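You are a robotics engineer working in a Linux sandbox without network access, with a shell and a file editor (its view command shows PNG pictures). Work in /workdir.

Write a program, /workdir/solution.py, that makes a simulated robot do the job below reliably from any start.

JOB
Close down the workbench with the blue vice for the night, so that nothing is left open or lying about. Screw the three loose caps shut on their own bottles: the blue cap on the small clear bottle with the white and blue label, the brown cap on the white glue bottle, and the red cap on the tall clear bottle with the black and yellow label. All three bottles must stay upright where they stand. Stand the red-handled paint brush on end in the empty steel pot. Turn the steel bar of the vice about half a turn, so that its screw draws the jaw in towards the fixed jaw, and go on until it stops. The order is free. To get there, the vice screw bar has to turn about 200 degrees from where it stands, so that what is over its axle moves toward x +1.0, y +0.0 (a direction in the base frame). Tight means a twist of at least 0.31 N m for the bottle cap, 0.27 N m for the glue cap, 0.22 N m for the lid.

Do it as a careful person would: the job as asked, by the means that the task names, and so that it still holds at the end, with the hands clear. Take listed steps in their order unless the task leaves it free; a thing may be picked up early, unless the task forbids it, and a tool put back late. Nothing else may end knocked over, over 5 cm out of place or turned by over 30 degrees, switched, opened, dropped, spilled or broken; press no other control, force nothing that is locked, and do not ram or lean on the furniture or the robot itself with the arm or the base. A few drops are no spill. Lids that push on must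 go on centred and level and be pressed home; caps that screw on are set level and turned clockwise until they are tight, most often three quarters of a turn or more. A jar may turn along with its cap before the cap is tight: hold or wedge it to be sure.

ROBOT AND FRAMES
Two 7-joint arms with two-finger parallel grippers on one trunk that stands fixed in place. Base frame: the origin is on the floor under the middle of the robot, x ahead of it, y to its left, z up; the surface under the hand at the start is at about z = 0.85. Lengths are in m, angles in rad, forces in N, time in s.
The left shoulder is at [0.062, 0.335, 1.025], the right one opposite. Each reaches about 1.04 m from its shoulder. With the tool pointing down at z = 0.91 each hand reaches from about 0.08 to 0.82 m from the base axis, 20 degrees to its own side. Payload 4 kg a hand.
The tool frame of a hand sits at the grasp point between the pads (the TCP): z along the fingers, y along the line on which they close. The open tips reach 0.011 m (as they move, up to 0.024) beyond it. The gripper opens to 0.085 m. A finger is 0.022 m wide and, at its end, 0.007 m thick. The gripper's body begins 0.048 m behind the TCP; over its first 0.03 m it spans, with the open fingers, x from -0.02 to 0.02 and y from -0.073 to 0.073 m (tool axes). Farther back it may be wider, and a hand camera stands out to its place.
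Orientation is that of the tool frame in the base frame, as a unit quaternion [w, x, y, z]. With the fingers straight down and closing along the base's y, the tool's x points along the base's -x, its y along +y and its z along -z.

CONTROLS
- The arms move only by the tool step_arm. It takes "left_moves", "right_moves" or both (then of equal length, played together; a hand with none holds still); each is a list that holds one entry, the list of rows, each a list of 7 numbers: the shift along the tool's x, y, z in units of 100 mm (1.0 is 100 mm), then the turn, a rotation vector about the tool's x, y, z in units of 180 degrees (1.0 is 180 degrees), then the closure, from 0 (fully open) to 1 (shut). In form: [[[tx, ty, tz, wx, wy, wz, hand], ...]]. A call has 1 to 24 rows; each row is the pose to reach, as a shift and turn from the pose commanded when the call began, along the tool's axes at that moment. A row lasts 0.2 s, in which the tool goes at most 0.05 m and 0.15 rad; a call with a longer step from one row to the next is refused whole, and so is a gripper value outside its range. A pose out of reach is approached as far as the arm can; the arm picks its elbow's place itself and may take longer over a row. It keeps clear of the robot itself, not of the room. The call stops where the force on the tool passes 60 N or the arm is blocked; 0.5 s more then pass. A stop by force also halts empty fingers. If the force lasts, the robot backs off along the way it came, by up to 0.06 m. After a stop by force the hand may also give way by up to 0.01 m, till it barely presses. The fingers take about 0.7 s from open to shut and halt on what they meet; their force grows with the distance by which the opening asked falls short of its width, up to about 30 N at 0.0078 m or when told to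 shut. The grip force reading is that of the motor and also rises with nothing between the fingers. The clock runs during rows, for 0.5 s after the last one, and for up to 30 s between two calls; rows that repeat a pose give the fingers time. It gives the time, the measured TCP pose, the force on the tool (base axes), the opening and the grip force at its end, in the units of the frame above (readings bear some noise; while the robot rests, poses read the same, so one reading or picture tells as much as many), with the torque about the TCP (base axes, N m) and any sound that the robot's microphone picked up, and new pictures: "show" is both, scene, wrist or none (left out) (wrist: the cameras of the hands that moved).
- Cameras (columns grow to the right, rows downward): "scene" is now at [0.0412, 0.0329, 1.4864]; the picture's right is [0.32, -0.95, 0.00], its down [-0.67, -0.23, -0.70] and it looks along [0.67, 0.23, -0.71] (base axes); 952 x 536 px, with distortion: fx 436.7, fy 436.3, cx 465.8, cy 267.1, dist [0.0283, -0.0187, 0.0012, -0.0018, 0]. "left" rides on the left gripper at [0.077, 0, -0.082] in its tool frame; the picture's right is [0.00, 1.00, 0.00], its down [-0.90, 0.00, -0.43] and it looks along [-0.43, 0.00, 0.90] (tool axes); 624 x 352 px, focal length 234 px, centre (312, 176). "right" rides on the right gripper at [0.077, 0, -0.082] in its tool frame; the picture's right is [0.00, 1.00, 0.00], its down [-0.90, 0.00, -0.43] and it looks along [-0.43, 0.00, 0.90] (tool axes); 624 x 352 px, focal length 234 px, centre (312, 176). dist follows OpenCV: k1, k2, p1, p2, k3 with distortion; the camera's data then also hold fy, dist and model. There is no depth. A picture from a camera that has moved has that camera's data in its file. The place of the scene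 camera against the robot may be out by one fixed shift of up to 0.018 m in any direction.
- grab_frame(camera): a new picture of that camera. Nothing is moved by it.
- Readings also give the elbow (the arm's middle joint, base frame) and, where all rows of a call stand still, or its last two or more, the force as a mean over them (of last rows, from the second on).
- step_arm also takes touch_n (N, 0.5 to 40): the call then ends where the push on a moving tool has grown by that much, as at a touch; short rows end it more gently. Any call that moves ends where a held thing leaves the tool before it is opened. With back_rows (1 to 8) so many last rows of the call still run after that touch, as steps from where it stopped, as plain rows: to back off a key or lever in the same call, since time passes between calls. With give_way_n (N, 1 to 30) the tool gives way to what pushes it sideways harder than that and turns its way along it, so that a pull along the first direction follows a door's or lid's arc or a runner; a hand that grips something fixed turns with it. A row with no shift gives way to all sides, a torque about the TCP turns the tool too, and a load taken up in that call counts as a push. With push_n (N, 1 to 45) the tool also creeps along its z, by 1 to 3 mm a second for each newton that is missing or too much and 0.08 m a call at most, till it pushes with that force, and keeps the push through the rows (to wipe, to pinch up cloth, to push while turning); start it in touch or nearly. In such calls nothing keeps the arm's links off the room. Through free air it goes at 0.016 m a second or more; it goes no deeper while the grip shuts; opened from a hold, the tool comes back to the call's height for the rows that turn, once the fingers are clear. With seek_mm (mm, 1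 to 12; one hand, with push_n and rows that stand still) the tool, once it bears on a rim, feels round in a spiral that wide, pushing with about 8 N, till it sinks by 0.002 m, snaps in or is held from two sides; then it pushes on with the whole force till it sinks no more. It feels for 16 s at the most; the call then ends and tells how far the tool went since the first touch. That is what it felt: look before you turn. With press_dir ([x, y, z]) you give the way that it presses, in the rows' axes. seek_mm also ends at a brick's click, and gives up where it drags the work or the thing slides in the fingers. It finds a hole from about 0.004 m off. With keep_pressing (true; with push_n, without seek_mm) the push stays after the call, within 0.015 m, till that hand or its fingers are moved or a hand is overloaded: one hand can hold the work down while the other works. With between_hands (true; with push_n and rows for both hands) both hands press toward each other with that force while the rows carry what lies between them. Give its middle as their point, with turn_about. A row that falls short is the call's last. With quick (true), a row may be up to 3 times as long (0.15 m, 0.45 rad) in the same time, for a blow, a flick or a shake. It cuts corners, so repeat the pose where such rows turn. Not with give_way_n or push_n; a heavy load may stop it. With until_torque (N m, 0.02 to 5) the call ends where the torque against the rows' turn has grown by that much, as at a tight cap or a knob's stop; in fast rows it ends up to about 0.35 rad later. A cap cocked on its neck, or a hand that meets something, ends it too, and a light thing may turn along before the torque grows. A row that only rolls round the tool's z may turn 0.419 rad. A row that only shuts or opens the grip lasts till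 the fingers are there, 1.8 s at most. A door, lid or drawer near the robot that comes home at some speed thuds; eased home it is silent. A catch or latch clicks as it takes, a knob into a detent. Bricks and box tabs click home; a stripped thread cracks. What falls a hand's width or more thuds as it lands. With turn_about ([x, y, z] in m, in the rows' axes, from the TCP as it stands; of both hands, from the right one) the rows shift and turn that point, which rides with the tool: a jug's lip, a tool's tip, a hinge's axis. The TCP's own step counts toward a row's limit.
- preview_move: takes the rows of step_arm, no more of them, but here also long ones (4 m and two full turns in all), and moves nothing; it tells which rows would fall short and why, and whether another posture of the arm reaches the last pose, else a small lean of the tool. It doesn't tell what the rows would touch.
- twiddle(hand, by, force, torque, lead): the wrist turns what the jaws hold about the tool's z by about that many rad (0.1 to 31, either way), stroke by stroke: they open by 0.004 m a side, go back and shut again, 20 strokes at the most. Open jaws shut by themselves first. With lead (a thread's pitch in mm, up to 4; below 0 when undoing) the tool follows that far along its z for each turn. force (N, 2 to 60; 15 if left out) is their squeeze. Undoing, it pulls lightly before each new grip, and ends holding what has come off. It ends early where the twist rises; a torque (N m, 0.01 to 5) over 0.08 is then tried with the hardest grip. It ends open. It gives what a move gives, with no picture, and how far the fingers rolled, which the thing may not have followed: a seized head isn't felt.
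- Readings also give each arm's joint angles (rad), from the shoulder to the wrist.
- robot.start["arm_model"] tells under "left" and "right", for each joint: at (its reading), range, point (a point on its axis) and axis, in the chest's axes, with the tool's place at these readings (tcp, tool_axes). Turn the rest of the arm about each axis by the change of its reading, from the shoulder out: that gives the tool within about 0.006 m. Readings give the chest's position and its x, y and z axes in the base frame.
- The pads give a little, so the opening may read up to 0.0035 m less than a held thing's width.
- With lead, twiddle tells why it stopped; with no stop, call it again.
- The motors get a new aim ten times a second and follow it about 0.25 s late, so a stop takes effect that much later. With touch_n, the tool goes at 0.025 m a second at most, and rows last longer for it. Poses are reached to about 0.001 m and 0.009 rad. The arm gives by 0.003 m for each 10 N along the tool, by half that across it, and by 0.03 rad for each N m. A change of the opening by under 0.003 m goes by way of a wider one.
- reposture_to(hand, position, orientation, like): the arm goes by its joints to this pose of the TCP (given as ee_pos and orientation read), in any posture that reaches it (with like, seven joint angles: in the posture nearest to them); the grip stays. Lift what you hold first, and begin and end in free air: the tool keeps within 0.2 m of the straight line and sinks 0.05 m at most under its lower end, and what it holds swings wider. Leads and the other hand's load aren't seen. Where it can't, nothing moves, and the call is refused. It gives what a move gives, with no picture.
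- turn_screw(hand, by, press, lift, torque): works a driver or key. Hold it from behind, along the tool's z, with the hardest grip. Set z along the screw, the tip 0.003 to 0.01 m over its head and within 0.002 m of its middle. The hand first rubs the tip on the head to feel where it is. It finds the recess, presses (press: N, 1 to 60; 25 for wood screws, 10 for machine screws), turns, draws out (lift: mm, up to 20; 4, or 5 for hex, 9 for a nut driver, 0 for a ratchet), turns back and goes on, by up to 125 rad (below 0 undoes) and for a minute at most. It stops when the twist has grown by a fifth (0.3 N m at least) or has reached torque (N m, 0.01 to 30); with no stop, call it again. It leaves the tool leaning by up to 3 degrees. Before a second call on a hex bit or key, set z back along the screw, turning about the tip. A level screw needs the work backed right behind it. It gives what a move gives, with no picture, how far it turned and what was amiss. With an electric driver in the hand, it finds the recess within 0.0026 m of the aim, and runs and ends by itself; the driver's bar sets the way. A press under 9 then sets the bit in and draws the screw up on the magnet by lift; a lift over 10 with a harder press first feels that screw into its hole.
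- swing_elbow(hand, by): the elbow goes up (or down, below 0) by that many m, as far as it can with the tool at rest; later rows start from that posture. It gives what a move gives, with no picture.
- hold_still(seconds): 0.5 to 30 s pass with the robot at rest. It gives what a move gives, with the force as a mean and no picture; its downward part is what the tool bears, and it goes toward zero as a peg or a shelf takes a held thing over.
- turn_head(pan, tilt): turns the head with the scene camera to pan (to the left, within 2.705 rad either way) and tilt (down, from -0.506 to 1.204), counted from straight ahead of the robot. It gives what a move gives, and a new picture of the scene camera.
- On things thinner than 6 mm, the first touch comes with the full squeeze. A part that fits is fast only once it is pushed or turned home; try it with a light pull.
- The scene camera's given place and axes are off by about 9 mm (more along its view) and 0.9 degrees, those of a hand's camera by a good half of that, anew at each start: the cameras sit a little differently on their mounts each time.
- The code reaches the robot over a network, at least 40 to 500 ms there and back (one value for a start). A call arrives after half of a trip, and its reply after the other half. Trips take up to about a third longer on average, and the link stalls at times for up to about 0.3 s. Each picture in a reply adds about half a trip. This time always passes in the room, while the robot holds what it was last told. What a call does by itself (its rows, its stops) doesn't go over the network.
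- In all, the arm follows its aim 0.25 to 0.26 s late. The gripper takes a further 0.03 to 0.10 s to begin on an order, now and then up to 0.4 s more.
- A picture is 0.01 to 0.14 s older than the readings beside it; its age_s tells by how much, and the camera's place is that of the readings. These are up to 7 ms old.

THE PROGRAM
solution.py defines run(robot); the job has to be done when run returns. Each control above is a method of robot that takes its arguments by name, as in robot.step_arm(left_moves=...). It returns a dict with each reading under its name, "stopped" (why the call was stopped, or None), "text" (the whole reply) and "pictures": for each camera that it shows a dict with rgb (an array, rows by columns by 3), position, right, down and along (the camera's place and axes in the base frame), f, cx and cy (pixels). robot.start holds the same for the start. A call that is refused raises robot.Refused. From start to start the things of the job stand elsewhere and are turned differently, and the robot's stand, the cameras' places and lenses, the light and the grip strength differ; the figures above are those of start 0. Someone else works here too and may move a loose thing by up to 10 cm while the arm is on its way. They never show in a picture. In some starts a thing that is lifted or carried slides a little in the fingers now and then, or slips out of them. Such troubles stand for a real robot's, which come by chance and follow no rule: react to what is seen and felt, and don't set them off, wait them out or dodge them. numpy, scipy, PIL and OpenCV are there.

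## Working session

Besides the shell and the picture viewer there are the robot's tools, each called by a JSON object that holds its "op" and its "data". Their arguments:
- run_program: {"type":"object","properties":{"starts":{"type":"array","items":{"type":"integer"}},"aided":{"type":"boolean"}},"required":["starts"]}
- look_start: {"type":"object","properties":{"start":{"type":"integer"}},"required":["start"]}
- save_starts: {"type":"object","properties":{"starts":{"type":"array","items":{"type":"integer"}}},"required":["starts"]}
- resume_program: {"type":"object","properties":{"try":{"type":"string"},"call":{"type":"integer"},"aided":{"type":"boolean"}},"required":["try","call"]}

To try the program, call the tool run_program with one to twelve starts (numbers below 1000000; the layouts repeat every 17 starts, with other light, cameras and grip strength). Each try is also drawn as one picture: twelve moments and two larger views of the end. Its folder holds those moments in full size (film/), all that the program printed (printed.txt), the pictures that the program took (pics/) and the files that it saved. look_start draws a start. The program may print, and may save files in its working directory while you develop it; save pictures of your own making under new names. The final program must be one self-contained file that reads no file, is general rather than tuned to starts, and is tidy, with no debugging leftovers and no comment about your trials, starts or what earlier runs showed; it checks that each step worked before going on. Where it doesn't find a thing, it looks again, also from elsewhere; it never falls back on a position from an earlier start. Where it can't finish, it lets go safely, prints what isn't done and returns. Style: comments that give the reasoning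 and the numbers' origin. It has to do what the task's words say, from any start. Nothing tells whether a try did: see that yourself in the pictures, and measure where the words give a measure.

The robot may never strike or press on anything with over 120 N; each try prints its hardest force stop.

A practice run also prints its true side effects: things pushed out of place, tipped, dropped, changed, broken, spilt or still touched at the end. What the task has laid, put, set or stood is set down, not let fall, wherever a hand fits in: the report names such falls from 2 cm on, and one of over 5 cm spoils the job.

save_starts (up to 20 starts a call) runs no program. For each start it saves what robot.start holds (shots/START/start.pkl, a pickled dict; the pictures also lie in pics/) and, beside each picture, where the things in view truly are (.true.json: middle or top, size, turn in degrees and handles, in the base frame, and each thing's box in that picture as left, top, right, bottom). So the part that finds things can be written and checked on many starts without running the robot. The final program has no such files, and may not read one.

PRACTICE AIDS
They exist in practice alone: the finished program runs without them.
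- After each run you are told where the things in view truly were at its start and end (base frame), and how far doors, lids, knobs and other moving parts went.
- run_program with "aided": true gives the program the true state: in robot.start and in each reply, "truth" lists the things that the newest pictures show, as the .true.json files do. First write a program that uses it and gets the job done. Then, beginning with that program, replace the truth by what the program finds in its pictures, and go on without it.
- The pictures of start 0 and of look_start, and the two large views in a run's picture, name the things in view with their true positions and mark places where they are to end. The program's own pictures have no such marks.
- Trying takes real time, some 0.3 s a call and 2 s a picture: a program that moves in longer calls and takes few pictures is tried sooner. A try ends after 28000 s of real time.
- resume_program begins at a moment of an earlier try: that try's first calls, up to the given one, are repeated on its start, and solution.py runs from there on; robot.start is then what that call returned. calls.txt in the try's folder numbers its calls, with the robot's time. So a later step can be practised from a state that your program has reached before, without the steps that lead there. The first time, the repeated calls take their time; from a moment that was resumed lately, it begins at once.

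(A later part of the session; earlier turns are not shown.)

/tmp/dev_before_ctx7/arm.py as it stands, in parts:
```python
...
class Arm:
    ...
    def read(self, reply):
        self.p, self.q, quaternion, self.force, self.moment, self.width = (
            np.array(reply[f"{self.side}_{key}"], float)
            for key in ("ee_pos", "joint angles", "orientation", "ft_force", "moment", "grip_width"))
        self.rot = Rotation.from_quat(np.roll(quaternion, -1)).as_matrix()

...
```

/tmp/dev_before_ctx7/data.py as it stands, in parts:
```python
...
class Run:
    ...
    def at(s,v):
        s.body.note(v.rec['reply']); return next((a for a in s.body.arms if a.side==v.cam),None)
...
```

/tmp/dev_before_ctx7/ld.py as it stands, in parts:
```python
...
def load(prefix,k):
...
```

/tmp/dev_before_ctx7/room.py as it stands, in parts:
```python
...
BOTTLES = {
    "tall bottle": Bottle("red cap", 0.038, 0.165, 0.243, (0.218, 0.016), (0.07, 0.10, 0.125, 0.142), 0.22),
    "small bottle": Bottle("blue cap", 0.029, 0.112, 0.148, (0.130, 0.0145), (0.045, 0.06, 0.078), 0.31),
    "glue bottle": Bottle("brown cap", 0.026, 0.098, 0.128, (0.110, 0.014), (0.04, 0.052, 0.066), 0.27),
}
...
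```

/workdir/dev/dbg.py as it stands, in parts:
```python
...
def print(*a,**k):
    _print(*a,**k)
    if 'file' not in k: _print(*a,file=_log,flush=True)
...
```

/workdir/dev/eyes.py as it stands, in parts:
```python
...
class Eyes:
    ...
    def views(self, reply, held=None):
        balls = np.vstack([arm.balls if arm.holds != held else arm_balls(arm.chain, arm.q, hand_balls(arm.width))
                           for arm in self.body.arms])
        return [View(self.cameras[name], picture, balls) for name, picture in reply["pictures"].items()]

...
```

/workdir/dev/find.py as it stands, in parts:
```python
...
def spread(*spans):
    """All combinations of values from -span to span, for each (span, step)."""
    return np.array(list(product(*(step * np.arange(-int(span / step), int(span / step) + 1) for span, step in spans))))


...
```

```bash
cd /workdir/dev; cat jobs.py
```

```text
from functools import partial
from eyes import *

# ------------------------------------------------------------------ the work

PITCH = 0.004  # of the caps' threads
FREE_TURN = np.radians(215)  # a cap needs three quarters of a turn, and starts to bite some 30 degrees before
TWIST_MARGIN = 0.17  # over what counts as tight: six times the noise of the torque reading
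EMPTY = 0.006  # fingers that are shut further hold nothing
MOVED = 0.008  # a plan's clearances still hold for a thing that is found this near
TRIES = 12


class Moved(Trouble):
    """A thing is somewhere else than planned; what the hands hold is still good."""


class Work:
    """The five jobs. Each begins from whatever an earlier attempt has left, and raises Trouble when it must stop."""

    def __init__(self, robot):
        self.room = Room()
        self.body = Body(robot, self.room)
        self.arms = self.body.arms
        self.eyes = Eyes(self.body)
        self.bar_turned = 0.0

    # Steps that the jobs share

    def holding(self, name):
        return next((arm for arm in self.arms if arm.holds == name), None)

    def sight(self, arm, name):
        """Looks at a thing from close by: it may have been moved while the arm was on its way."""
        place, lie = self.room.at[name], self.room.lie.get(name, UPRIGHT)
        if not self.eyes.pinpoint(arm, name):
            raise Moved(f"the {name} is no longer where it was")
        change = self.room.at[name] - place
        turned = np.abs(wrap(change[2:])).sum() + np.linalg.norm((self.room.lie.get(name, lie) - lie)[:, 2])
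        if np.linalg.norm(change[:2]) > MOVED or turned > 0.15:
            raise Moved(f"the {name} is not quite as it was seen before")

    def take(self, arm, name, *widths):
        """Shuts the fingers on a thing of about that width, or between those. The pads give by up to 3.5 mm."""
        opening = arm.opening
        arm.grip(0.0)
        if not widths[0] - 0.0055 < arm.width < widths[-1] + 0.004:
            arm.grip(opening)
            raise Trouble(f"the fingers did not shut properly on the {name}")
        arm.holds, arm.release = name, opening

    def check_grip(self, arm):
        if arm.width < EMPTY:
            raise Trouble(f"the {arm.holds} has slipped out of the fingers")

    def carry_to(self, arm, goal):
        self.check_grip(arm)
        arm.travel(goal)
        self.check_grip(arm)

    def lower(self, arm, p, rot, force=4):
        """Goes straight down to 3 mm over p, then on until it bears; tells how high over p that was."""
        if not arm.go((p + 0.012 * Z, rot), (p + 0.003 * Z, rot), touch_n=force):
            arm.trim(p + 0.003 * Z, rot)
            arm.go((p - 0.006 * Z, rot), step=0.002, touch_n=force)
        self.check_grip(arm)
        return arm.p[2] - p[2]

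    def stand_clear(self):
        """Lets go of what stands by itself and backs out, the upper hand first. A loose load is kept."""
        for arm in sorted(self.arms, key=lambda arm: -arm.p[2]):
            if arm.holds and (not len(arm.load) or arm.width < EMPTY):
                arm.let_go()
            arm.back_out()
        for arm in sorted(self.arms, key=lambda arm: -arm.p[2]):
            if not arm.holds:
                arm.park()

    def empty_hands(self):
        self.stand_clear()
        for arm in self.arms:
            if arm.holds == "brush":
                self.lay_brush(arm)
            elif arm.holds:
                self.lay_cap(arm)

    # Caps

    def fetch_cap(self, arm, name, pick):
        cap = CAPS[name]
        arm.grip(2 * cap.radius + CAP_PLAY)
        arm.travel(pick.end)
        for share in (0.35, 0.0):
            self.sight(arm, name)
            rim, axes = self.room.cap_frame(name, pick.plain)
            pick.rot = axes @ attitude(pick.yaw, pick.lean, pick.roll)
            pick.p = cap_pose(cap, rim, pick.rot, pick.lean, axes[:, 2])
            arm.retreat = [backed(pick.p, pick.rot)]
            arm.approach(backed(pick.p, pick.rot, share), within=0.0005 + 0.004 * share)
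        widths = (cap.height, np.hypot(cap.height, 2 * cap.radius)) if pick.plain else (2 * cap.radius,)
        self.take(arm, name, *widths)
        arm.source = Plan(place=self.room.at.pop(name), lie=self.room.lie[name], pose=pick)
        middle = (rim + cap.height / 2 * axes[:, 2] - arm.p) @ arm.rot
        arm.load = [(*middle, cap.radius + 0.003)]
        arm.retreat.insert(0, (pick.p + 0.008 * Z, pick.rot))
        arm.back_out()
        self.check_grip(arm)

    def lay_cap(self, arm, onward=None):
        """Sets the held cap down on a free spot, or else where it came from."""
        name = arm.holds
        lay = plan_lay(arm, self.room, name, arm.source.pose, onward) or arm.source
        self.carry_to(arm, lay.pose.end)
        arm.retreat = [backed(lay.pose.p, lay.pose.rot)]
        if self.lower(arm, lay.pose.p, lay.pose.rot) > 0.014:  # no cap can have slid that far and still be held
            raise Trouble(f"the {name} met something above the bench")
        arm.let_go()
        self.eyes.enter(name, lay.place, lay.lie)
        self.stand_clear()

    def ready_cap(self, name):
        """Plans the two grips on a bottle and, unless its cap sits on it already, gets that in hand.

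        A cap that is tipped over, or lies too near something for the lean that its bottle calls for, is
        first picked up in some other way and laid down again. Which end is up shows only once it stands.
        """
        cap, loose, onward = BOTTLES[name].cap, name not in self.room.turned, None
        for _ in range(5):
            turner = self.holding(cap)
            if turner:
                upright = turner.source.lie[2, 2] > 0.5
                plan = upright and plan_bottle(self.arms, self.room, name, turner=turner, grip=turner.source.pose)
                if plan:
                    return plan
                self.lay_cap(turner, onward)
            upright = not loose or self.room.lie[cap][2, 2] > 0.5
            if upright:
                plan = plan_bottle(self.arms, self.room, name, fetch=loose)
                if plan:
                    break
                onward = loose and plan_bottle(self.arms, self.room, name)
                if not onward:
                    raise Hopeless(f"no pair of grips reaches the {name} and its cap")
            move = plan_move(self.arms, self.room, cap, onward) or not upright and plan_move(self.arms, self.room, cap, plain=True)
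            if not move:
                raise Hopeless(f"the {cap} cannot be reached")
            self.fetch_cap(move.arm, cap, move.pick)
        else:
            raise Trouble(f"the {cap} cannot be taken in a way that suits its bottle")
        if loose:
            turner = plan.turner
            picks = pick_options(turner, self.room, cap, [plan.turn.lean], plan.holder.balls)
            picks = picks[picks.roll == plan.turn.roll]
            if not len(picks):
                raise Trouble(f"the other arm is in the way of the {cap}")
            worth = merit(picks, turner) - 0.08 * travel(picks.end, plan.turn.end)
            self.fetch_cap(turner, cap, picks[(worth - exposure(turner.chain, self.room, picks.end, plan.turn.end)).argmax()])
        return plan

    def hold_bottle(self, arm, name, hold):
        """The bench's friction takes a third of the twist at most, so the other hand holds the bottle."""
        bottle = BOTTLES[name]
        arm.grip(FULL_OPEN)
        arm.travel(hold.end)
        self.sight(arm, name)
        p = hold_pose(bottle, self.room.at[name], hold.rot, hold.height, hold.inset)
        arm.retreat = [(p - (bottle.radius + 0.05) * hold.rot[:, 2], hold.rot)]
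        arm.approach((p - (bottle.radius + 0.012) * hold.rot[:, 2], hold.rot), within=0.001)
        arm.approach((p, hold.rot))
        self.take(arm, name, 2 * bottle.radius)

    def seat_cap(self, arm, name, rot):
        """Lowers the held cap over the neck; gives the place of its rim's middle there."""
        bottle = BOTTLES[name]
        sink, top = CAPS[bottle.cap].sink, np.append(self.room.at[name], BENCH_Z + bottle.top)
        self.check_grip(arm)
        rim = self.eyes.held_cap(arm)
        if rim is None:
            raise Trouble(f"the {bottle.cap} is not properly in the fingers")
        p = top - rot @ rim
        arm.retreat = [(p + 0.005 * Z, rot), waiting(p + 0.005 * Z, rot)]
        arm.go((p + 0.012 * Z, rot), touch_n=6)
        arm.approach((p + 0.002 * Z, rot), within=0.0003)
        down = (p - (sink + 0.005) * Z, rot)
        arm.go(down, step=0.002, touch_n=5)
        touched = arm.p[2]
        if p[2] - touched < sink - 0.003:
            # The neck has about 1 mm of play. A cap that rests on its rim is felt into place; one that is
            # well over it only rubs, and needs another push.
            if p[2] - touched < 0.004:
                arm.rest(4, push_n=8, seek_mm=5, press_dir=(-Z @ arm.rot).tolist())
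            else:
                arm.go(down, step=0.002, touch_n=4)
            arm.shift(0.0004 * (arm.force - 2 * Z))  # the two arms together give 0.4 mm a newton: ease off
        if max(p[2], touched) - arm.p[2] < sink - 0.004 or arm.width < 0.02:
            raise Trouble(f"the {bottle.cap} did not go over the neck")
        # The thread holds the cap from now on. Its axis has been seen and felt, each to about 1.5 mm.
        arm.load, self.room.turned[name] = (), 0.0
        felt = arm.p + arm.rot @ rim
        return np.append(top[:2] + 0.5 * np.clip(felt - top, -0.003, 0.003)[:2], felt[2])

    def screw_cap(self, plan, name, centre):
        """Clockwise strokes about the upright through centre, until the twist is well over what is asked."""
        arm, bottle, start = plan.turner, BOTTLES[name], plan.turn
        cap = CAPS[bottle.cap]
        seat = centre[2] + PITCH * self.room.turned[name] / (2 * np.pi)
        done, firm = 0.0, 0.0

        def arc(angle, lead=0.0):
            count = int(abs(angle) / ROW_TURN) + 1
            return [(centre + about(Z, a) @ (arm.p - centre) + lead * a / (2 * np.pi) * Z, about(Z, a) @ arm.rot)
                    for a in angle * np.arange(1, count + 1) / count]

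        while self.room.turned[name] < 3 * np.pi:
            rim = np.append(centre[:2], seat - PITCH * self.room.turned[name] / (2 * np.pi))
            p = cap_pose(cap, rim, start.rot, start.lean)
            over = p + (cap.sink + 0.005) * Z
            if not arm.holds:
                arm.retreat = [(over, start.rot), waiting(over, start.rot)]
                arm.trim(p, start.rot, within=0.0008)
                self.take(arm, bottle.cap, 2 * cap.radius)
                done = 0.0
            # Small steps once the cap bites: its twist grows by 0.02 N m a degree, and a stop comes late.
            twist = arm.twist(centre)
            quick = FREE_TURN - self.room.turned[name] if twist < 0.12 else 0.0
            angle = min(max(quick, np.radians(3.5 if twist > bottle.tight else 6)), plan.stroke - done)
            before = arm.rot
            arm.play(arc(-angle, PITCH), **({"until_torque": 0.3} if angle > 0.2 else {}))
            gained = -rotvec(arm.rot @ before.T)[2]
            done += max(gained, 0.02)
            self.room.turned[name] += gained
            over = arm.p + (cap.sink + 0.005) * Z
            arm.retreat = [(over, arm.rot), backed(over, arm.rot)]
            twist = arm.twist(centre)
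            # Weak fingers slide on the cap before the margin is reached, at a twist that stays as it is.
            firm = firm + angle if twist > bottle.tight + 0.06 else 0.0
            if twist > bottle.tight + TWIST_MARGIN or firm > 0.45:
                if self.room.turned[name] < np.pi:
                    raise Trouble(f"the {bottle.cap} jams after {np.degrees(self.room.turned[name]):.0f} degrees")
                return
            if done > plan.stroke - 0.03:
                arm.let_go()
                arm.play(arc(rotvec(start.rot @ arm.rot.T)[2]))
        raise Trouble(f"the {bottle.cap} does not get tight")

    def close_bottle(self, name):
        bottle = BOTTLES[name]
        cap = CAPS[bottle.cap]
        self.eyes.require(name)
        if not self.holding(bottle.cap):
            # After a mishap the cap may be on the neck or off it, whatever was meant.
            if not self.eyes.knows(bottle.cap) and self.eyes.capped(name):
                self.room.turned.setdefault(name, 0.0)
                self.room.at.pop(bottle.cap, None)
            else:
                self.eyes.require(bottle.cap)
                self.room.turned.pop(name, None)
        plan = self.ready_cap(name)
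        turner = plan.turner
        if turner.holds:
            self.carry_to(turner, plan.turn.end)
        else:
            turner.grip(2 * cap.radius + CAP_PLAY)
            turner.travel(plan.turn.end)
        self.sight(turner, name)
        self.hold_bottle(plan.holder, name, plan.hold)
        # The grip may have drawn the bottle aside a little. That shows best from above, if the cap is not in the way.
        self.eyes.confirm(name, self.eyes.look(turner.side), span=0.004)
        if turner.holds:
            centre = self.seat_cap(turner, name, plan.turn.rot)
        else:
            sunk = cap.sink + PITCH * min(self.room.turned[name] / (2 * np.pi), 0.75)
            centre = np.append(self.room.at[name], BENCH_Z + bottle.top - sunk)
            p = cap_pose(cap, centre, plan.turn.rot, plan.turn.lean)
            turner.retreat = [(p + 0.02 * Z, plan.turn.rot), waiting(p + 0.02 * Z, plan.turn.rot)]
            turner.approach(turner.retreat[0], (p, plan.turn.rot))
        self.screw_cap(plan, name, centre)
        for arm in (turner, plan.holder):
            arm.let_go()
            arm.back_out()
        if not self.eyes.capped(name):
            raise Trouble(f"the {bottle.cap} does not sit right on the {name}")

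    # The vice

    def push_bar(self, arm, rot, first):
        """Pushes the bar's end that stands at angle first on its way; tells whether the screw stopped it."""
        begin = min(first + 0.25, BAR_SWEEP[0] + 0.1)
        arm.go(bar_pose(self.room, rot, begin, 0.13 - bar_track(begin)[1]))
        arm.retreat = [(arm.p, arm.rot)]
        arm.approach(bar_pose(self.room, rot, begin), within=0.001)
        # 14 N at 55 mm is 0.8 N m: far more than the screw's friction, and a gentle end at its stop.
        way = [bar_pose(self.room, rot, angle) for angle in np.arange(begin - 0.15, BAR_SWEEP[1] - 0.1, -0.15)]
        arm.retreat = []
        stopped = arm.play(way, touch_n=14)
        arm.shift(0.02 * Z + 0.004 * self.room.frame("vice")[1][:, 0])
        arm.go(bar_pose(self.room, rot, np.pi / 2, 0.07))
        return bool(stopped)

    def close_vice(self):
        self.eyes.require("vice")
        for arm, option in plan_vice(self.arms, self.room)[:5]:
            if Way(arm.chain, self.room, arm.q, option.q, hand_balls(0.0), arm.other.balls).find() is not None:
                break
        else:
            raise Hopeless("the vice's bar cannot be reached")
        arm.travel(option.q)
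        angle = self.eyes.bar_angle(arm)
        arm.grip(0.0)
        for _ in range(4):
            # The two ends look alike: take the one that is in the sweep, well before its end.
            first = (angle - BAR_SWEEP[1] - 0.2) % np.pi + BAR_SWEEP[1] + 0.2
            stopped = self.push_bar(arm, option.rot, first)
            angle = self.eyes.bar_angle(arm)
            gain = (first - angle + 0.15) % np.pi - 0.15
            if not stopped and gain < first - BAR_SWEEP[1] - 2.8:
                gain += np.pi  # a whole sweep is a little more than half a turn
            self.bar_turned += gain
            # The stop is due after about 200 degrees. One that comes sooner must hold against a second push.
            if stopped and self.bar_turned > np.radians(150 if gain < 0.1 else 190):
                return
        raise Trouble(f"the bar has turned {np.degrees(self.bar_turned):.0f} degrees without coming to its stop")

    # The brush

    def fetch_brush(self, arm, pick):
        arm.grip(brush_opening(pick.grip, pick.skew))
        arm.travel(pick.end)
        for share in (0.4, 0.0):
            self.sight(arm, "brush")
            pick.p, pick.rot = brush_pose(self.room.at["brush"], pick.grip, pick.skew, pick.lean, pick.roll)
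            arm.retreat = [backed(pick.p, pick.rot, 1.2)]
            arm.approach(backed(pick.p, pick.rot, share), within=0.0007 + 0.004 * share)
        self.take(arm, "brush", BRUSH_GRIPS[pick.grip, 1])
        arm.source = Plan(place=self.room.at.pop("brush") + (0, 0, pick.skew), pose=pick, grasp=brush_grasp(pick))
        arm.load = brush_load(*bristles(*arm.source.grasp))
        arm.retreat.insert(0, (pick.p + 0.015 * Z, pick.rot))
        arm.back_out()

    def brush_as_held(self, arm):
        """Sees how the brush sits in the fingers; gives its bristles' end and its direction in tool axes."""
        self.check_grip(arm)
        grasp = self.eyes.held_brush(arm)
        if grasp is None:
            raise Trouble("the brush is not properly in the fingers")
        arm.source.grasp, arm.load = grasp, brush_load(*bristles(*grasp))
        return bristles(*grasp)

    def lay_brush(self, arm):
        """Lays the held brush on a free spot, or else where it came from."""
        lay = plan_lay_brush(arm, self.room, arm.source.pose) or arm.source
        self.carry_to(arm, lay.pose.end)
        arm.retreat = [backed(lay.pose.p, lay.pose.rot, 1.2)]
        # A brush that hangs in the fingers touches early; the bench then turns it flat again.
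        self.lower(arm, lay.pose.p, lay.pose.rot, force=12)
        arm.let_go()
        self.eyes.enter("brush", lay.place)
        self.stand_clear()

    def stand_brush(self):
        self.eyes.require("pot")
        arm = self.holding("brush")
        if arm is None and not self.eyes.knows("brush") and self.eyes.potted():
            self.room.brush_in_pot = True
            return
        for _ in range(2):
            if arm is None:
                self.eyes.require("brush")
                plan = plan_brush(self.arms, self.room)
                if plan is None:
                    raise Hopeless("the brush cannot be reached")
                arm = plan.arm
                self.fetch_brush(arm, plan.pick)
            stands = pot_options(arm, self.room, *self.brush_as_held(arm), arm.other.balls)
            if len(stands):
                break
            self.lay_brush(arm)
            arm = None
        else:
            raise Trouble("no grip on the brush reaches the pot")
        self.carry_to(arm, stands.end[0])
        self.sight(arm, "pot")
        tip, along = self.brush_as_held(arm)
        rot = turn(np.cross(stands.rot[0] @ along, -Z)) @ stands.rot[0]
        p = np.append(self.room.at["pot"], BENCH_Z + 0.003) - rot @ tip
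        arm.retreat = [(p + (POT_HEIGHT + 0.035) * Z, rot)]
        arm.go(arm.retreat[0])
        arm.approach((p + (POT_HEIGHT + 0.008) * Z, rot), within=0.001)
        if self.lower(arm, p, rot, force=3) > 0.015:
            raise Trouble("the brush met the pot's rim")
        arm.let_go()
        arm.retreat = [(arm.p - 0.04 * rot[:, 2], rot), (arm.p - 0.07 * rot[:, 2] + 0.03 * Z, rot)]
        self.room.brush_in_pot = True
        arm.back_out()
        if not self.eyes.potted():
            self.room.brush_in_pot = False
            raise Trouble("the brush does not stand in the pot")

    # The order of things

    def attempt(self, label, job):
        """Tries a job until it is done; tells whether it is."""
        keep = False
        for _ in range(TRIES):
            try:
                self.stand_clear() if keep else self.empty_hands()
                self.eyes.glance()
                job()
                print(f"Done: {label}.")
                return True
            except (Trouble, ValueError, LookupError) as trouble:  # the latter from a search with nothing to choose from
                print(f"While {label}: {trouble}.")
                keep = isinstance(trouble, Moved)
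                for arm in [] if keep else self.arms:
                    arm.shunned.append(arm.goal)
                if isinstance(trouble, Hopeless):
                    break
        return False

    def finish(self):
        """Leaves the hands empty and clear. A load that cannot be taken to a free spot is set down right below."""
        for _ in range(3):
            with suppress(Trouble):
                self.empty_hands()
                return
        for arm in self.arms:
            with suppress(Trouble):
                if arm.holds and self.room.inland(arm.p) > 0.03:
                    arm.retreat = [(arm.p, arm.rot)]
                    arm.shift((BENCH_Z - arm.p[2]) * Z, touch_n=3)
                    arm.let_go()
                arm.back_out()
            if arm.holds:
                print(f"The {arm.side} hand has found no place for the {arm.holds}.")


def run(robot):
    work = Work(robot)
    # The brush comes after the caps: standing in its pot it would be in the arms' way.
    jobs = {f"closing the {name}": partial(work.close_bottle, name) for name in reversed(BOTTLES)}
    jobs.update({"standing the brush in the pot": work.stand_brush, "closing the vice": work.close_vice})
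    try:
        work.eyes.survey()
        for _ in range(2):  # what fails gets a second round, when the others are out of its way
            jobs = {label: job for label, job in jobs.items() if not work.attempt(label, job)}
    except Trouble as trouble:
        print(f"Cannot begin: {trouble}.")
    work.finish()
    print("Not done: " + ", ".join(jobs) + "." if jobs else "All five jobs are done.")
```

```bash
cd /workdir/dev; cat scan.py; cat sv.py; cat ld.py; cd ..; grep -n "confirm tall bottle 1v" runs/02[1-8]*/log.txt | awk '{print}' | head -100 | cut -c1-140
```

```text
import re,sys,glob,collections
import numpy as np
first=sys.argv[1]; sc=collections.defaultdict(list); er=collections.defaultdict(list); tw=collections.defaultdict(list); other=collections.defaultdict(list)
for d in sorted(glob.glob('/workdir/runs/0*')):
    r=d.split('/')[-1]
    if r<first or r[:3] in('024','025','026','027') or not glob.glob(d+'/log.txt'): continue
    L=open(d+'/log.txt').read().split('\n'); r=r[9:]
    for i,l in enumerate(L):
        m=re.search(r'(hunt|confirm) (.+) (\d+)v s=(\S+) (True|False) err \[([^\]]*)\]',l)
        if m:
            s=max(map(float,m[4].split('/'))); e=np.array(m[6].split(),float); key=(m[1] if m[3]=='11' or m[3]=='1' else 'multi',m[2])
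            if m[5]=='True':
                sc[key].append((s,r))
                if np.abs(e[:2]).max()<10: er[key].append((round(float(np.hypot(*e[:2])),1),r))
                else: other['far'].append((r,m[2],s))
            else: other['miss '+m[2]].append(r)
        m=re.search(r"((?:\[-?\d\.\d\d\])+)  screw_cap \['(\w+)",l)
        if m: tw[m[2]].append(float(re.findall(r'-?\d\.\d\d',m[1])[-1]))
        m=re.search(r'text: \S+ (.*)',l)
        if m: other[re.sub(r'[-\d.]+','#',m[1])[:70]].append(r)
        m=re.search(r'score (\S+)',l)
        if m: sc[('score',L[i+1].split()[0]+(L[i+1].split()[1] if 'capped' in L[i+1] else ''))].append((float(m[1]),r))
        m=re.search(r"potted \['(\S+)'",l)
        if m: sc[('score','potted')].append((float(m[1]),r))
        if 'TRACE' in l or 'left the tool; the' in l and 'stop:' in l: print(r,l[:14],l[-75:])
for k in sorted(sc): print(*k,len(sc[k]),'low',*[f'{s:.2f}@{r}' for s,r in sorted(sc[k])[:3]],'| err',*[f'{s}@{r}' for s,r in sorted(er[k])[::-1][:2]])
for k,v in tw.items(): print(k,min(v),np.median(v),max(v))
for k,v in other.items(): print(k,len(v),v[:8])
"""sv.py RUN NAME k... : whole views with the probes of NAME drawn at its believed place"""
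from ld import *
import sys
def draw(s,v,n,held=None):
    im=v.rgb.copy()
    if n in s.room.at:
        m=s.eyes.match(n,[v]); rows=m.look.rows; o=np.append(s.room.at[n][:2],BENCH_Z)
        eye=v.place()[0]-o; A=about(Z,np.arctan2(eye[1],eye[0])) if m.look.round else about(Z,s.room.at[n][2])
        P=o+rows[:,:3]@A.T; px=v.project(P); d=sample(m.views[0][1],px/COARSE,cv2.INTER_NEAREST)>np.linalg.norm(P-v.place()[0],axis=1)
        for p,ok in zip(px,d): cv2.circle(im,tuple(map(int,p.round())),1,(0,255,0) if ok else (255,0,255),-1)
    return cv2.resize(im,(624,352))
if __name__=='__main__':
    ims=[]
    for spec in sys.argv[1:]:
        run,n,ks=spec.split(':')
        for k in map(int,ks.split(',')):
            s=load(run,k)
            for v in s.views(): ims.append(label(draw(s,v,n),f'{run[-3:]} {k} {s.tag}'))
    sheet(ims,2)
"""Loader for vNNN.pkl of debug runs."""
import pickle,glob
from eyes import *
from types import SimpleNamespace as NS
TNAMES={'alcohol bottle':'small bottle','round glue bottle':'glue bottle','sugar soap bottle':'tall bottle','brush pot':'pot','glue cap':'brown cap','bottle cap':'blue cap','lid':'red cap','wood stain tin':'tin','spray can':'spray can','paint brush':'brush','vice screw bar':'vice'}
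START=pickle.load(open('/workdir/shots/100/start.pkl','rb'))
class Refused(Exception): pass
def rundir(prefix): return sorted(glob.glob(f'/workdir/runs/{prefix}*'))[0]
def records(prefix): return sorted(glob.glob(rundir(prefix)+'/v*.pkl'))
def load(prefix,k):
    d=rundir(prefix); r=pickle.load(open(f'{d}/v{k:03d}.pkl','rb')); r0=pickle.load(open(f'{d}/v000.pkl','rb'))
    start=dict(r0['reply']); start.setdefault('arm_model',START['arm_model']); start['pictures']=r0['pictures']
    room=Room(); body=Body(NS(start=start,Refused=Refused),room); eyes=Eyes(body); body.note(r['reply'])
    room.at,room.lie,room.unknown=dict(r['at']),dict(r['lie']),False
    for n,(m,w) in r['cams'].items(): eyes.cameras[n].mount,eyes.cameras[n].wood=m,w
    for a,h,s,l in zip(body.arms,r['holds'],r['styles'],r['loads']): a.holds,a.source,a.load=h,NS(**dict(s,pose=Options(**s['pose']))) if isinstance(s,dict) else None,l
    truth={}
    for t in r['truth'] or []:
        n=TNAMES.get(t['name'])
        if n and not (n=='red cap' and t['size'][0]>.05): truth[n]=t
    return NS(room=room,body=body,eyes=eyes,arms=body.arms,truth=truth,tag=r['tag'],rec=r,views=lambda held=None:eyes.views(r,held))
def crop(view,point,half=0.035,size=200):
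    px=view.project(np.asarray(point)[None])[0]; d=np.linalg.norm(view.place()[0]-point); r=half/d*view.focal[0]
    M=np.array([[size/2/r,0,size/2-px[0]*size/2/r],[0,size/2/r,size/2-px[1]*size/2/r]])
    return cv2.warpAffine(view.rgb,M,(size,size),flags=cv2.INTER_CUBIC)
def sheet(ims,cols,path='/workdir/dev/v.jpg'):
    ims=list(ims); ims+=[0*ims[0]]*(-len(ims)%cols)
    cv2.imwrite(path,np.vstack([np.hstack(ims[i:i+cols]) for i in range(0,len(ims),cols)])[...,::-1],[1,92])
def label(im,text):
    im=np.ascontiguousarray(im); cv2.putText(im,text,(3,12),0,.42,(0,255,0)); return im
runs/021_start100/log.txt:77:      confirm tall bottle 1v s=0.24 True err [ 1.1 -0.7]
runs/021_start100/log.txt:79:      confirm tall bottle 1v s=0.20 True err [ 0.6 -0.9]
runs/021_start100/log.txt:82:      confirm tall bottle 1v s=0.26 True err [ 0.6 -0.7]
runs/021_start101/log.txt:88:      confirm tall bottle 1v s=0.14 False err [-1.  -0.1]
runs/021_start101/log.txt:91:      confirm tall bottle 1v s=0.25 True err [0.  0.2]
runs/021_start101/log.txt:94:      confirm tall bottle 1v s=0.13 False err [0.  0.2]
runs/021_start105/log.txt:76:      confirm tall bottle 1v s=0.26 True err [ 0.2 -1.1]
runs/021_start105/log.txt:78:      confirm tall bottle 1v s=0.17 True err [ 1.5 -0.4]
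runs/021_start105/log.txt:82:      confirm tall bottle 1v s=0.14 False err [-0.5  0.6]
runs/021_start106/log.txt:77:      confirm tall bottle 1v s=0.20 True err [-0.7 -0.8]
runs/021_start106/log.txt:79:      confirm tall bottle 1v s=0.24 True err [5.3 4.4]
runs/021_start106/log.txt:82:      confirm tall bottle 1v s=0.19 True err [-0.4  0.4]
runs/021_start107/log.txt:77:      confirm tall bottle 1v s=0.20 True err [-0.8 -0.3]
runs/021_start107/log.txt:79:      confirm tall bottle 1v s=0.16 False err [-0.8 -0.3]
runs/021_start107/log.txt:83:      confirm tall bottle 1v s=0.18 True err [-0.6  1.2]
runs/021_start108/log.txt:79:      confirm tall bottle 1v s=0.23 True err [0.3 0.3]
runs/021_start108/log.txt:81:      confirm tall bottle 1v s=0.11 False err [0.3 0.3]
runs/021_start108/log.txt:85:      confirm tall bottle 1v s=0.31 True err [-0.7  0.3]
runs/022_start111/log.txt:80:      confirm tall bottle 1v s=0.14 False err [-0.3  0.3]
runs/022_start111/log.txt:83:      confirm tall bottle 1v s=0.16 True err [ 0.2 -0.2]
runs/022_start111/log.txt:86:      confirm tall bottle 1v s=0.14 False err [ 0.2 -0.2]
runs/023_start113/log.txt:76:      confirm tall bottle 1v s=0.23 True err [ 0.8 -0.9]
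runs/023_start113/log.txt:78:      confirm tall bottle 1v s=0.15 False err [ 0.8 -0.9]
runs/023_start113/log.txt:82:      confirm tall bottle 1v s=0.20 True err [1.6 0.1]
runs/023_start114/log.txt:75:      confirm tall bottle 1v s=0.20 True err [-1. -1.]
runs/023_start114/log.txt:77:      confirm tall bottle 1v s=0.44 True err [-1. -1.]
runs/023_start114/log.txt:80:      confirm tall bottle 1v s=0.16 False err [-1. -2.]
runs/023_start115/log.txt:77:      confirm tall bottle 1v s=0.14 False err [ 0.2 -0.9]
runs/023_start115/log.txt:80:      confirm tall bottle 1v s=0.31 True err [ 1.2 -0.1]
runs/023_start115/log.txt:83:      confirm tall bottle 1v s=0.07 False err [ 1.2 -0.1]
runs/023_start116/log.txt:76:      confirm tall bottle 1v s=0.20 True err [-0.1 -0.4]
runs/023_start116/log.txt:78:      confirm tall bottle 1v s=0.41 True err [-0.3 -0.4]
runs/023_start116/log.txt:81:      confirm tall bottle 1v s=0.16 False err [-0.3 -0.4]
runs/023_start19/log.txt:75:      confirm tall bottle 1v s=0.16 False err [-0.5 -1.4]
runs/023_start19/log.txt:78:      confirm tall bottle 1v s=0.18 True err [-0.3  0.1]
runs/023_start19/log.txt:81:      confirm tall bottle 1v s=0.13 False err [-0.3  0.1]
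runs/023_start20/log.txt:79:      confirm tall bottle 1v s=0.17 True err [ 0.3 -0.4]
runs/023_start20/log.txt:81:      confirm tall bottle 1v s=0.14 False err [ 0.3 -0.4]
runs/023_start20/log.txt:85:      confirm tall bottle 1v s=0.10 False err [ 0.3 -0.4]
runs/023_start23/log.txt:88:      confirm tall bottle 1v s=0.30 True err [ 0.3 -0.7]
runs/023_start23/log.txt:90:      confirm tall bottle 1v s=0.16 False err [ 0.3 -0.7]
runs/023_start23/log.txt:94:      confirm tall bottle 1v s=0.35 True err [ 0.  -0.7]
runs/024_start120/log.txt:194:      confirm tall bottle 1v s=0.24 True err [ 0.1 -0.6]
runs/024_start120/log.txt:196:      confirm tall bottle 1v s=0.12 False err [ 0.1 -0.6]
runs/024_start120/log.txt:201:      confirm tall bottle 1v s=0.20 True err [-0.2 -0.6]
runs/028_start121/log.txt:77:      confirm tall bottle 1v s=0.19 True err [-1.2 -2.1]
runs/028_start121/log.txt:79:      confirm tall bottle 1v s=0.16 True err [0.6 0.4]
runs/028_start121/log.txt:82:      confirm tall bottle 1v s=0.13 False err [0.6 0.4]
runs/028_start122/log.txt:79:      confirm tall bottle 1v s=0.18 True err [-0.3 -1.4]
runs/028_start122/log.txt:81:      confirm tall bottle 1v s=0.22 True err [1.2 0.9]
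runs/028_start122/log.txt:85:      confirm tall bottle 1v s=0.17 True err [-1.6 -1.1]
runs/028_start123/log.txt:76:      confirm tall bottle 1v s=0.20 True err [-0.4 -1. ]
runs/028_start123/log.txt:78:      confirm tall bottle 1v s=0.26 True err [ 0.9 -0.5]
runs/028_start123/log.txt:81:      confirm tall bottle 1v s=0.17 True err [ 0.4 -1.3]
runs/028_start124/log.txt:77:      confirm tall bottle 1v s=0.28 True err [-0.3 -0.8]
runs/028_start124/log.txt:79:      confirm tall bottle 1v s=0.16 True err [-0.3  0.5]
runs/028_start124/log.txt:82:      confirm tall bottle 1v s=0.16 False err [-0.3 -0.5]
runs/028_start125/log.txt:76:      confirm tall bottle 1v s=0.14 False err [ 1.  -0.6]
runs/028_start125/log.txt:79:      confirm tall bottle 1v s=0.16 True err [-1.   0.6]
runs/028_start125/log.txt:82:      confirm tall bottle 1v s=0.21 True err [-0.   1.6]
runs/028_start126/log.txt:75:      confirm tall bottle 1v s=0.42 True err [ 0.1 -1.2]
runs/028_start126/log.txt:77:      confirm tall bottle 1v s=0.30 True err [0.4 0.3]
runs/028_start126/log.txt:80:      confirm tall bottle 1v s=0.32 True err [-0.4 -1.5]
runs/028_start127/log.txt:124:      confirm tall bottle 1v s=0.23 True err [-0.3 -0.7]
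runs/028_start127/log.txt:126:      confirm tall bottle 1v s=0.27 True err [ 0.4 -0.4]
runs/028_start127/log.txt:129:      confirm tall bottle 1v s=0.21 True err [ 0.9 -0.4]
runs/028_start128/log.txt:79:      confirm tall bottle 1v s=0.17 True err [-0.9  0.8]
runs/028_start128/log.txt:81:      confirm tall bottle 1v s=0.15 False err [-0.9  0.8]
runs/028_start128/log.txt:85:      confirm tall bottle 1v s=0.14 False err [ 0.1 -0.2]
```

```bash
cd /workdir; grep -n -B6 -A12 "confirm small bottle 1v s=0.24" runs/028_start126/log.txt | cut -c1-200
```

```text
48-  tell_ends ['blue cap'] t=223.7 real=0 v27 None
49-  pinpoint ['blue cap'] t=223.7 real=1 v27 left [0.5061 0.1118 0.9068] w 0.0485 True
50-  fetch_cap ['blue cap'] t=232.8 real=21 v27 left [0.5109 0.1035 0.9606] w 0.0298 None
51-  ready_cap ['small bottle'] t=232.8 real=39 v27 sc 8.8 turn left yaw -115 lean 15 roll -180 stroke 100 gap 31 | hold yaw 20 lean 87 roll 0 h 0.078 in 0.016 gap 22
52-      confirm small bottle 1v s=0.46 True err [0.5 0.5]
53-  pinpoint ['small bottle'] t=239.7 real=1 v28 left [0.5216 0.2282 1.1136] w 0.0291 True
54:      confirm small bottle 1v s=0.24 True err [8. 2.]
55-  pinpoint ['small bottle'] t=252.9 real=1 v29 right [0.4358 0.1826 0.9329] w 0.0849 True
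56-  hold_bottle ['small bottle'] t=265.7 real=31 v29 right [0.5179 0.2115 0.9278] w 0.0564 None
57-      confirm small bottle 1v s=0.48 True err [ 1.  -0.5]
58-      in_hand 1 ['0.28'] [0. 0. 0.] err (array([ 0.7, -0.2,  1. ]), 0)
59-  held_cap [] t=265.7 real=1 v31 left [0.5217 0.228  1.1136] w 0.0291 [0.0035 0.     0.0278]
60-    stop: 278.5 stopped in row 10 (left hand): the force on the tool changed by as much as was asked; the commanded pose now l 
61-  seat_cap ['small bottle'] t=278.5 real=18 v31 left [0.5151 0.213  1.0155] w 0.0291 [0.5138 0.2096 0.9877]
62-[0.04][0.04][-0.00][-0.03][0.00][0.04][0.03][0.02][0.00][0.04][0.03][0.22][0.29][0.47][0.59]  screw_cap ['small bottle'] t=311.4 real=47 v31 None
63-      score 0.65
64-  capped ['small bottle'] t=316.7 real=3 v34 True
65-Done: closing the small bottle.
66-  glance [] t=332.5 real=3 v37 None
```

```bash
cd /workdir/dev; cat > t_pin.py <<'EOF'
from ld import *
import sys,re
rows=[]
for d in sorted(glob.glob('/workdir/runs/02[1238]*')):
    pre=d.split('/')[-1]
    L=open(d+'/log.txt').read()
    for m in re.finditer(r"hold_bottle \['([\w ]+)'\] t=\S+ real=\d+ v(\d+) (\w+)",L):
        n,k,side=m[1],int(m[2]),m[3]
        # walk back through the pinpoint records
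        ks=[]; j=k
        while True:
            s=load(pre,j)
            if s.tag!='pinpoint '+n: break
            ks.insert(0,(j,s)); j-=1
        A=ks[0][1]; B=next(s for j,s in ks if side in s.rec['pictures'] and s.body.reply['time_s']==ks[-1][1].body.reply['time_s'])
        C=load(pre,k+1)
        tr=lambda s:np.array(s.truth[n]['centre'][:2]) if n in s.truth else None
        t0=next(tr(s) for s in(B,A) if tr(s) is not None); t1=tr(C) if tr(C) is not None else t0
        def fit(s,views,t,span=0.012):
            p,sc=s.eyes.fit(n,views,s.room.at[n][:2]+spread((span,.004),(span,.004)),.004,[0]); return np.linalg.norm(p-t)*1000,sc
        va,vb,vc=A.views(),B.views(),C.views()
        r=[np.linalg.norm(A.room.at[n]-t0)*1000,*fit(A,va,t0),*fit(B,vb,t0),*fit(B,va+vb,t0),*fit(C,vc,t1,.004),np.linalg.norm(t1-t0)*1000,np.linalg.norm(load(pre,k+2).room.at[n]-t1)*1000]
        rows.append((n,pre,r)); 
pickle.dump(rows,open('/tmp/pin.pkl','wb'))
np.set_printoptions(precision=2,suppress=True,linewidth=170)
print('prior | A err sc | B err sc | AB err sc | C err sc | drawn | final')
for n in BOTTLES:
    R=np.array([r for m,p,r in rows if m==n]); print(n,len(R)); print(' med',np.median(R,0)); print(' p90',np.percentile(R,90,0)); print(' max',R.max(0)); print(' min',R.min(0))
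EOF
OMP_NUM_THREADS=1 timeout 560 python3 t_pin.py
```

```text
prior | A err sc | B err sc | AB err sc | C err sc | drawn | final
tall bottle 22
 med [0.87 1.07 0.2  0.75 0.17 0.8  0.21 1.14 0.17 0.5  0.77]
 p90 [1.51 1.39 0.27 1.53 0.31 1.4  0.32 1.75 0.3  2.15 1.63]
 max [1.54 2.44 0.42 6.94 0.44 1.64 0.37 2.01 0.35 2.24 2.18]
 min [0.24 0.4  0.14 0.18 0.11 0.24 0.14 0.2  0.07 0.   0.18]
small bottle 22
 med [0.78 0.79 0.45 1.17 0.36 0.63 0.41 0.95 0.43 0.   0.95]
 p90 [1.44 1.53 0.59 2.77 0.51 1.34 0.5  1.31 0.55 1.37 1.31]
 max [ 1.58  1.86  0.65 14.47  0.54  1.63  0.59  1.99  0.6   2.    1.99]
 min [0.28 0.28 0.36 0.11 0.16 0.08 0.32 0.19 0.35 0.   0.19]
glue bottle 23
 med [0.72 0.71 0.38 0.69 0.4  0.56 0.39 0.84 0.32 0.   0.84]
 p90 [1.04 1.12 0.42 1.4  0.45 0.85 0.44 1.09 0.36 1.41 1.09]
 max [1.51 1.36 0.44 1.84 0.46 1.08 0.46 1.41 0.37 1.41 1.41]
 min [0.28 0.1  0.18 0.18 0.34 0.15 0.27 0.11 0.17 0.   0.11]
```

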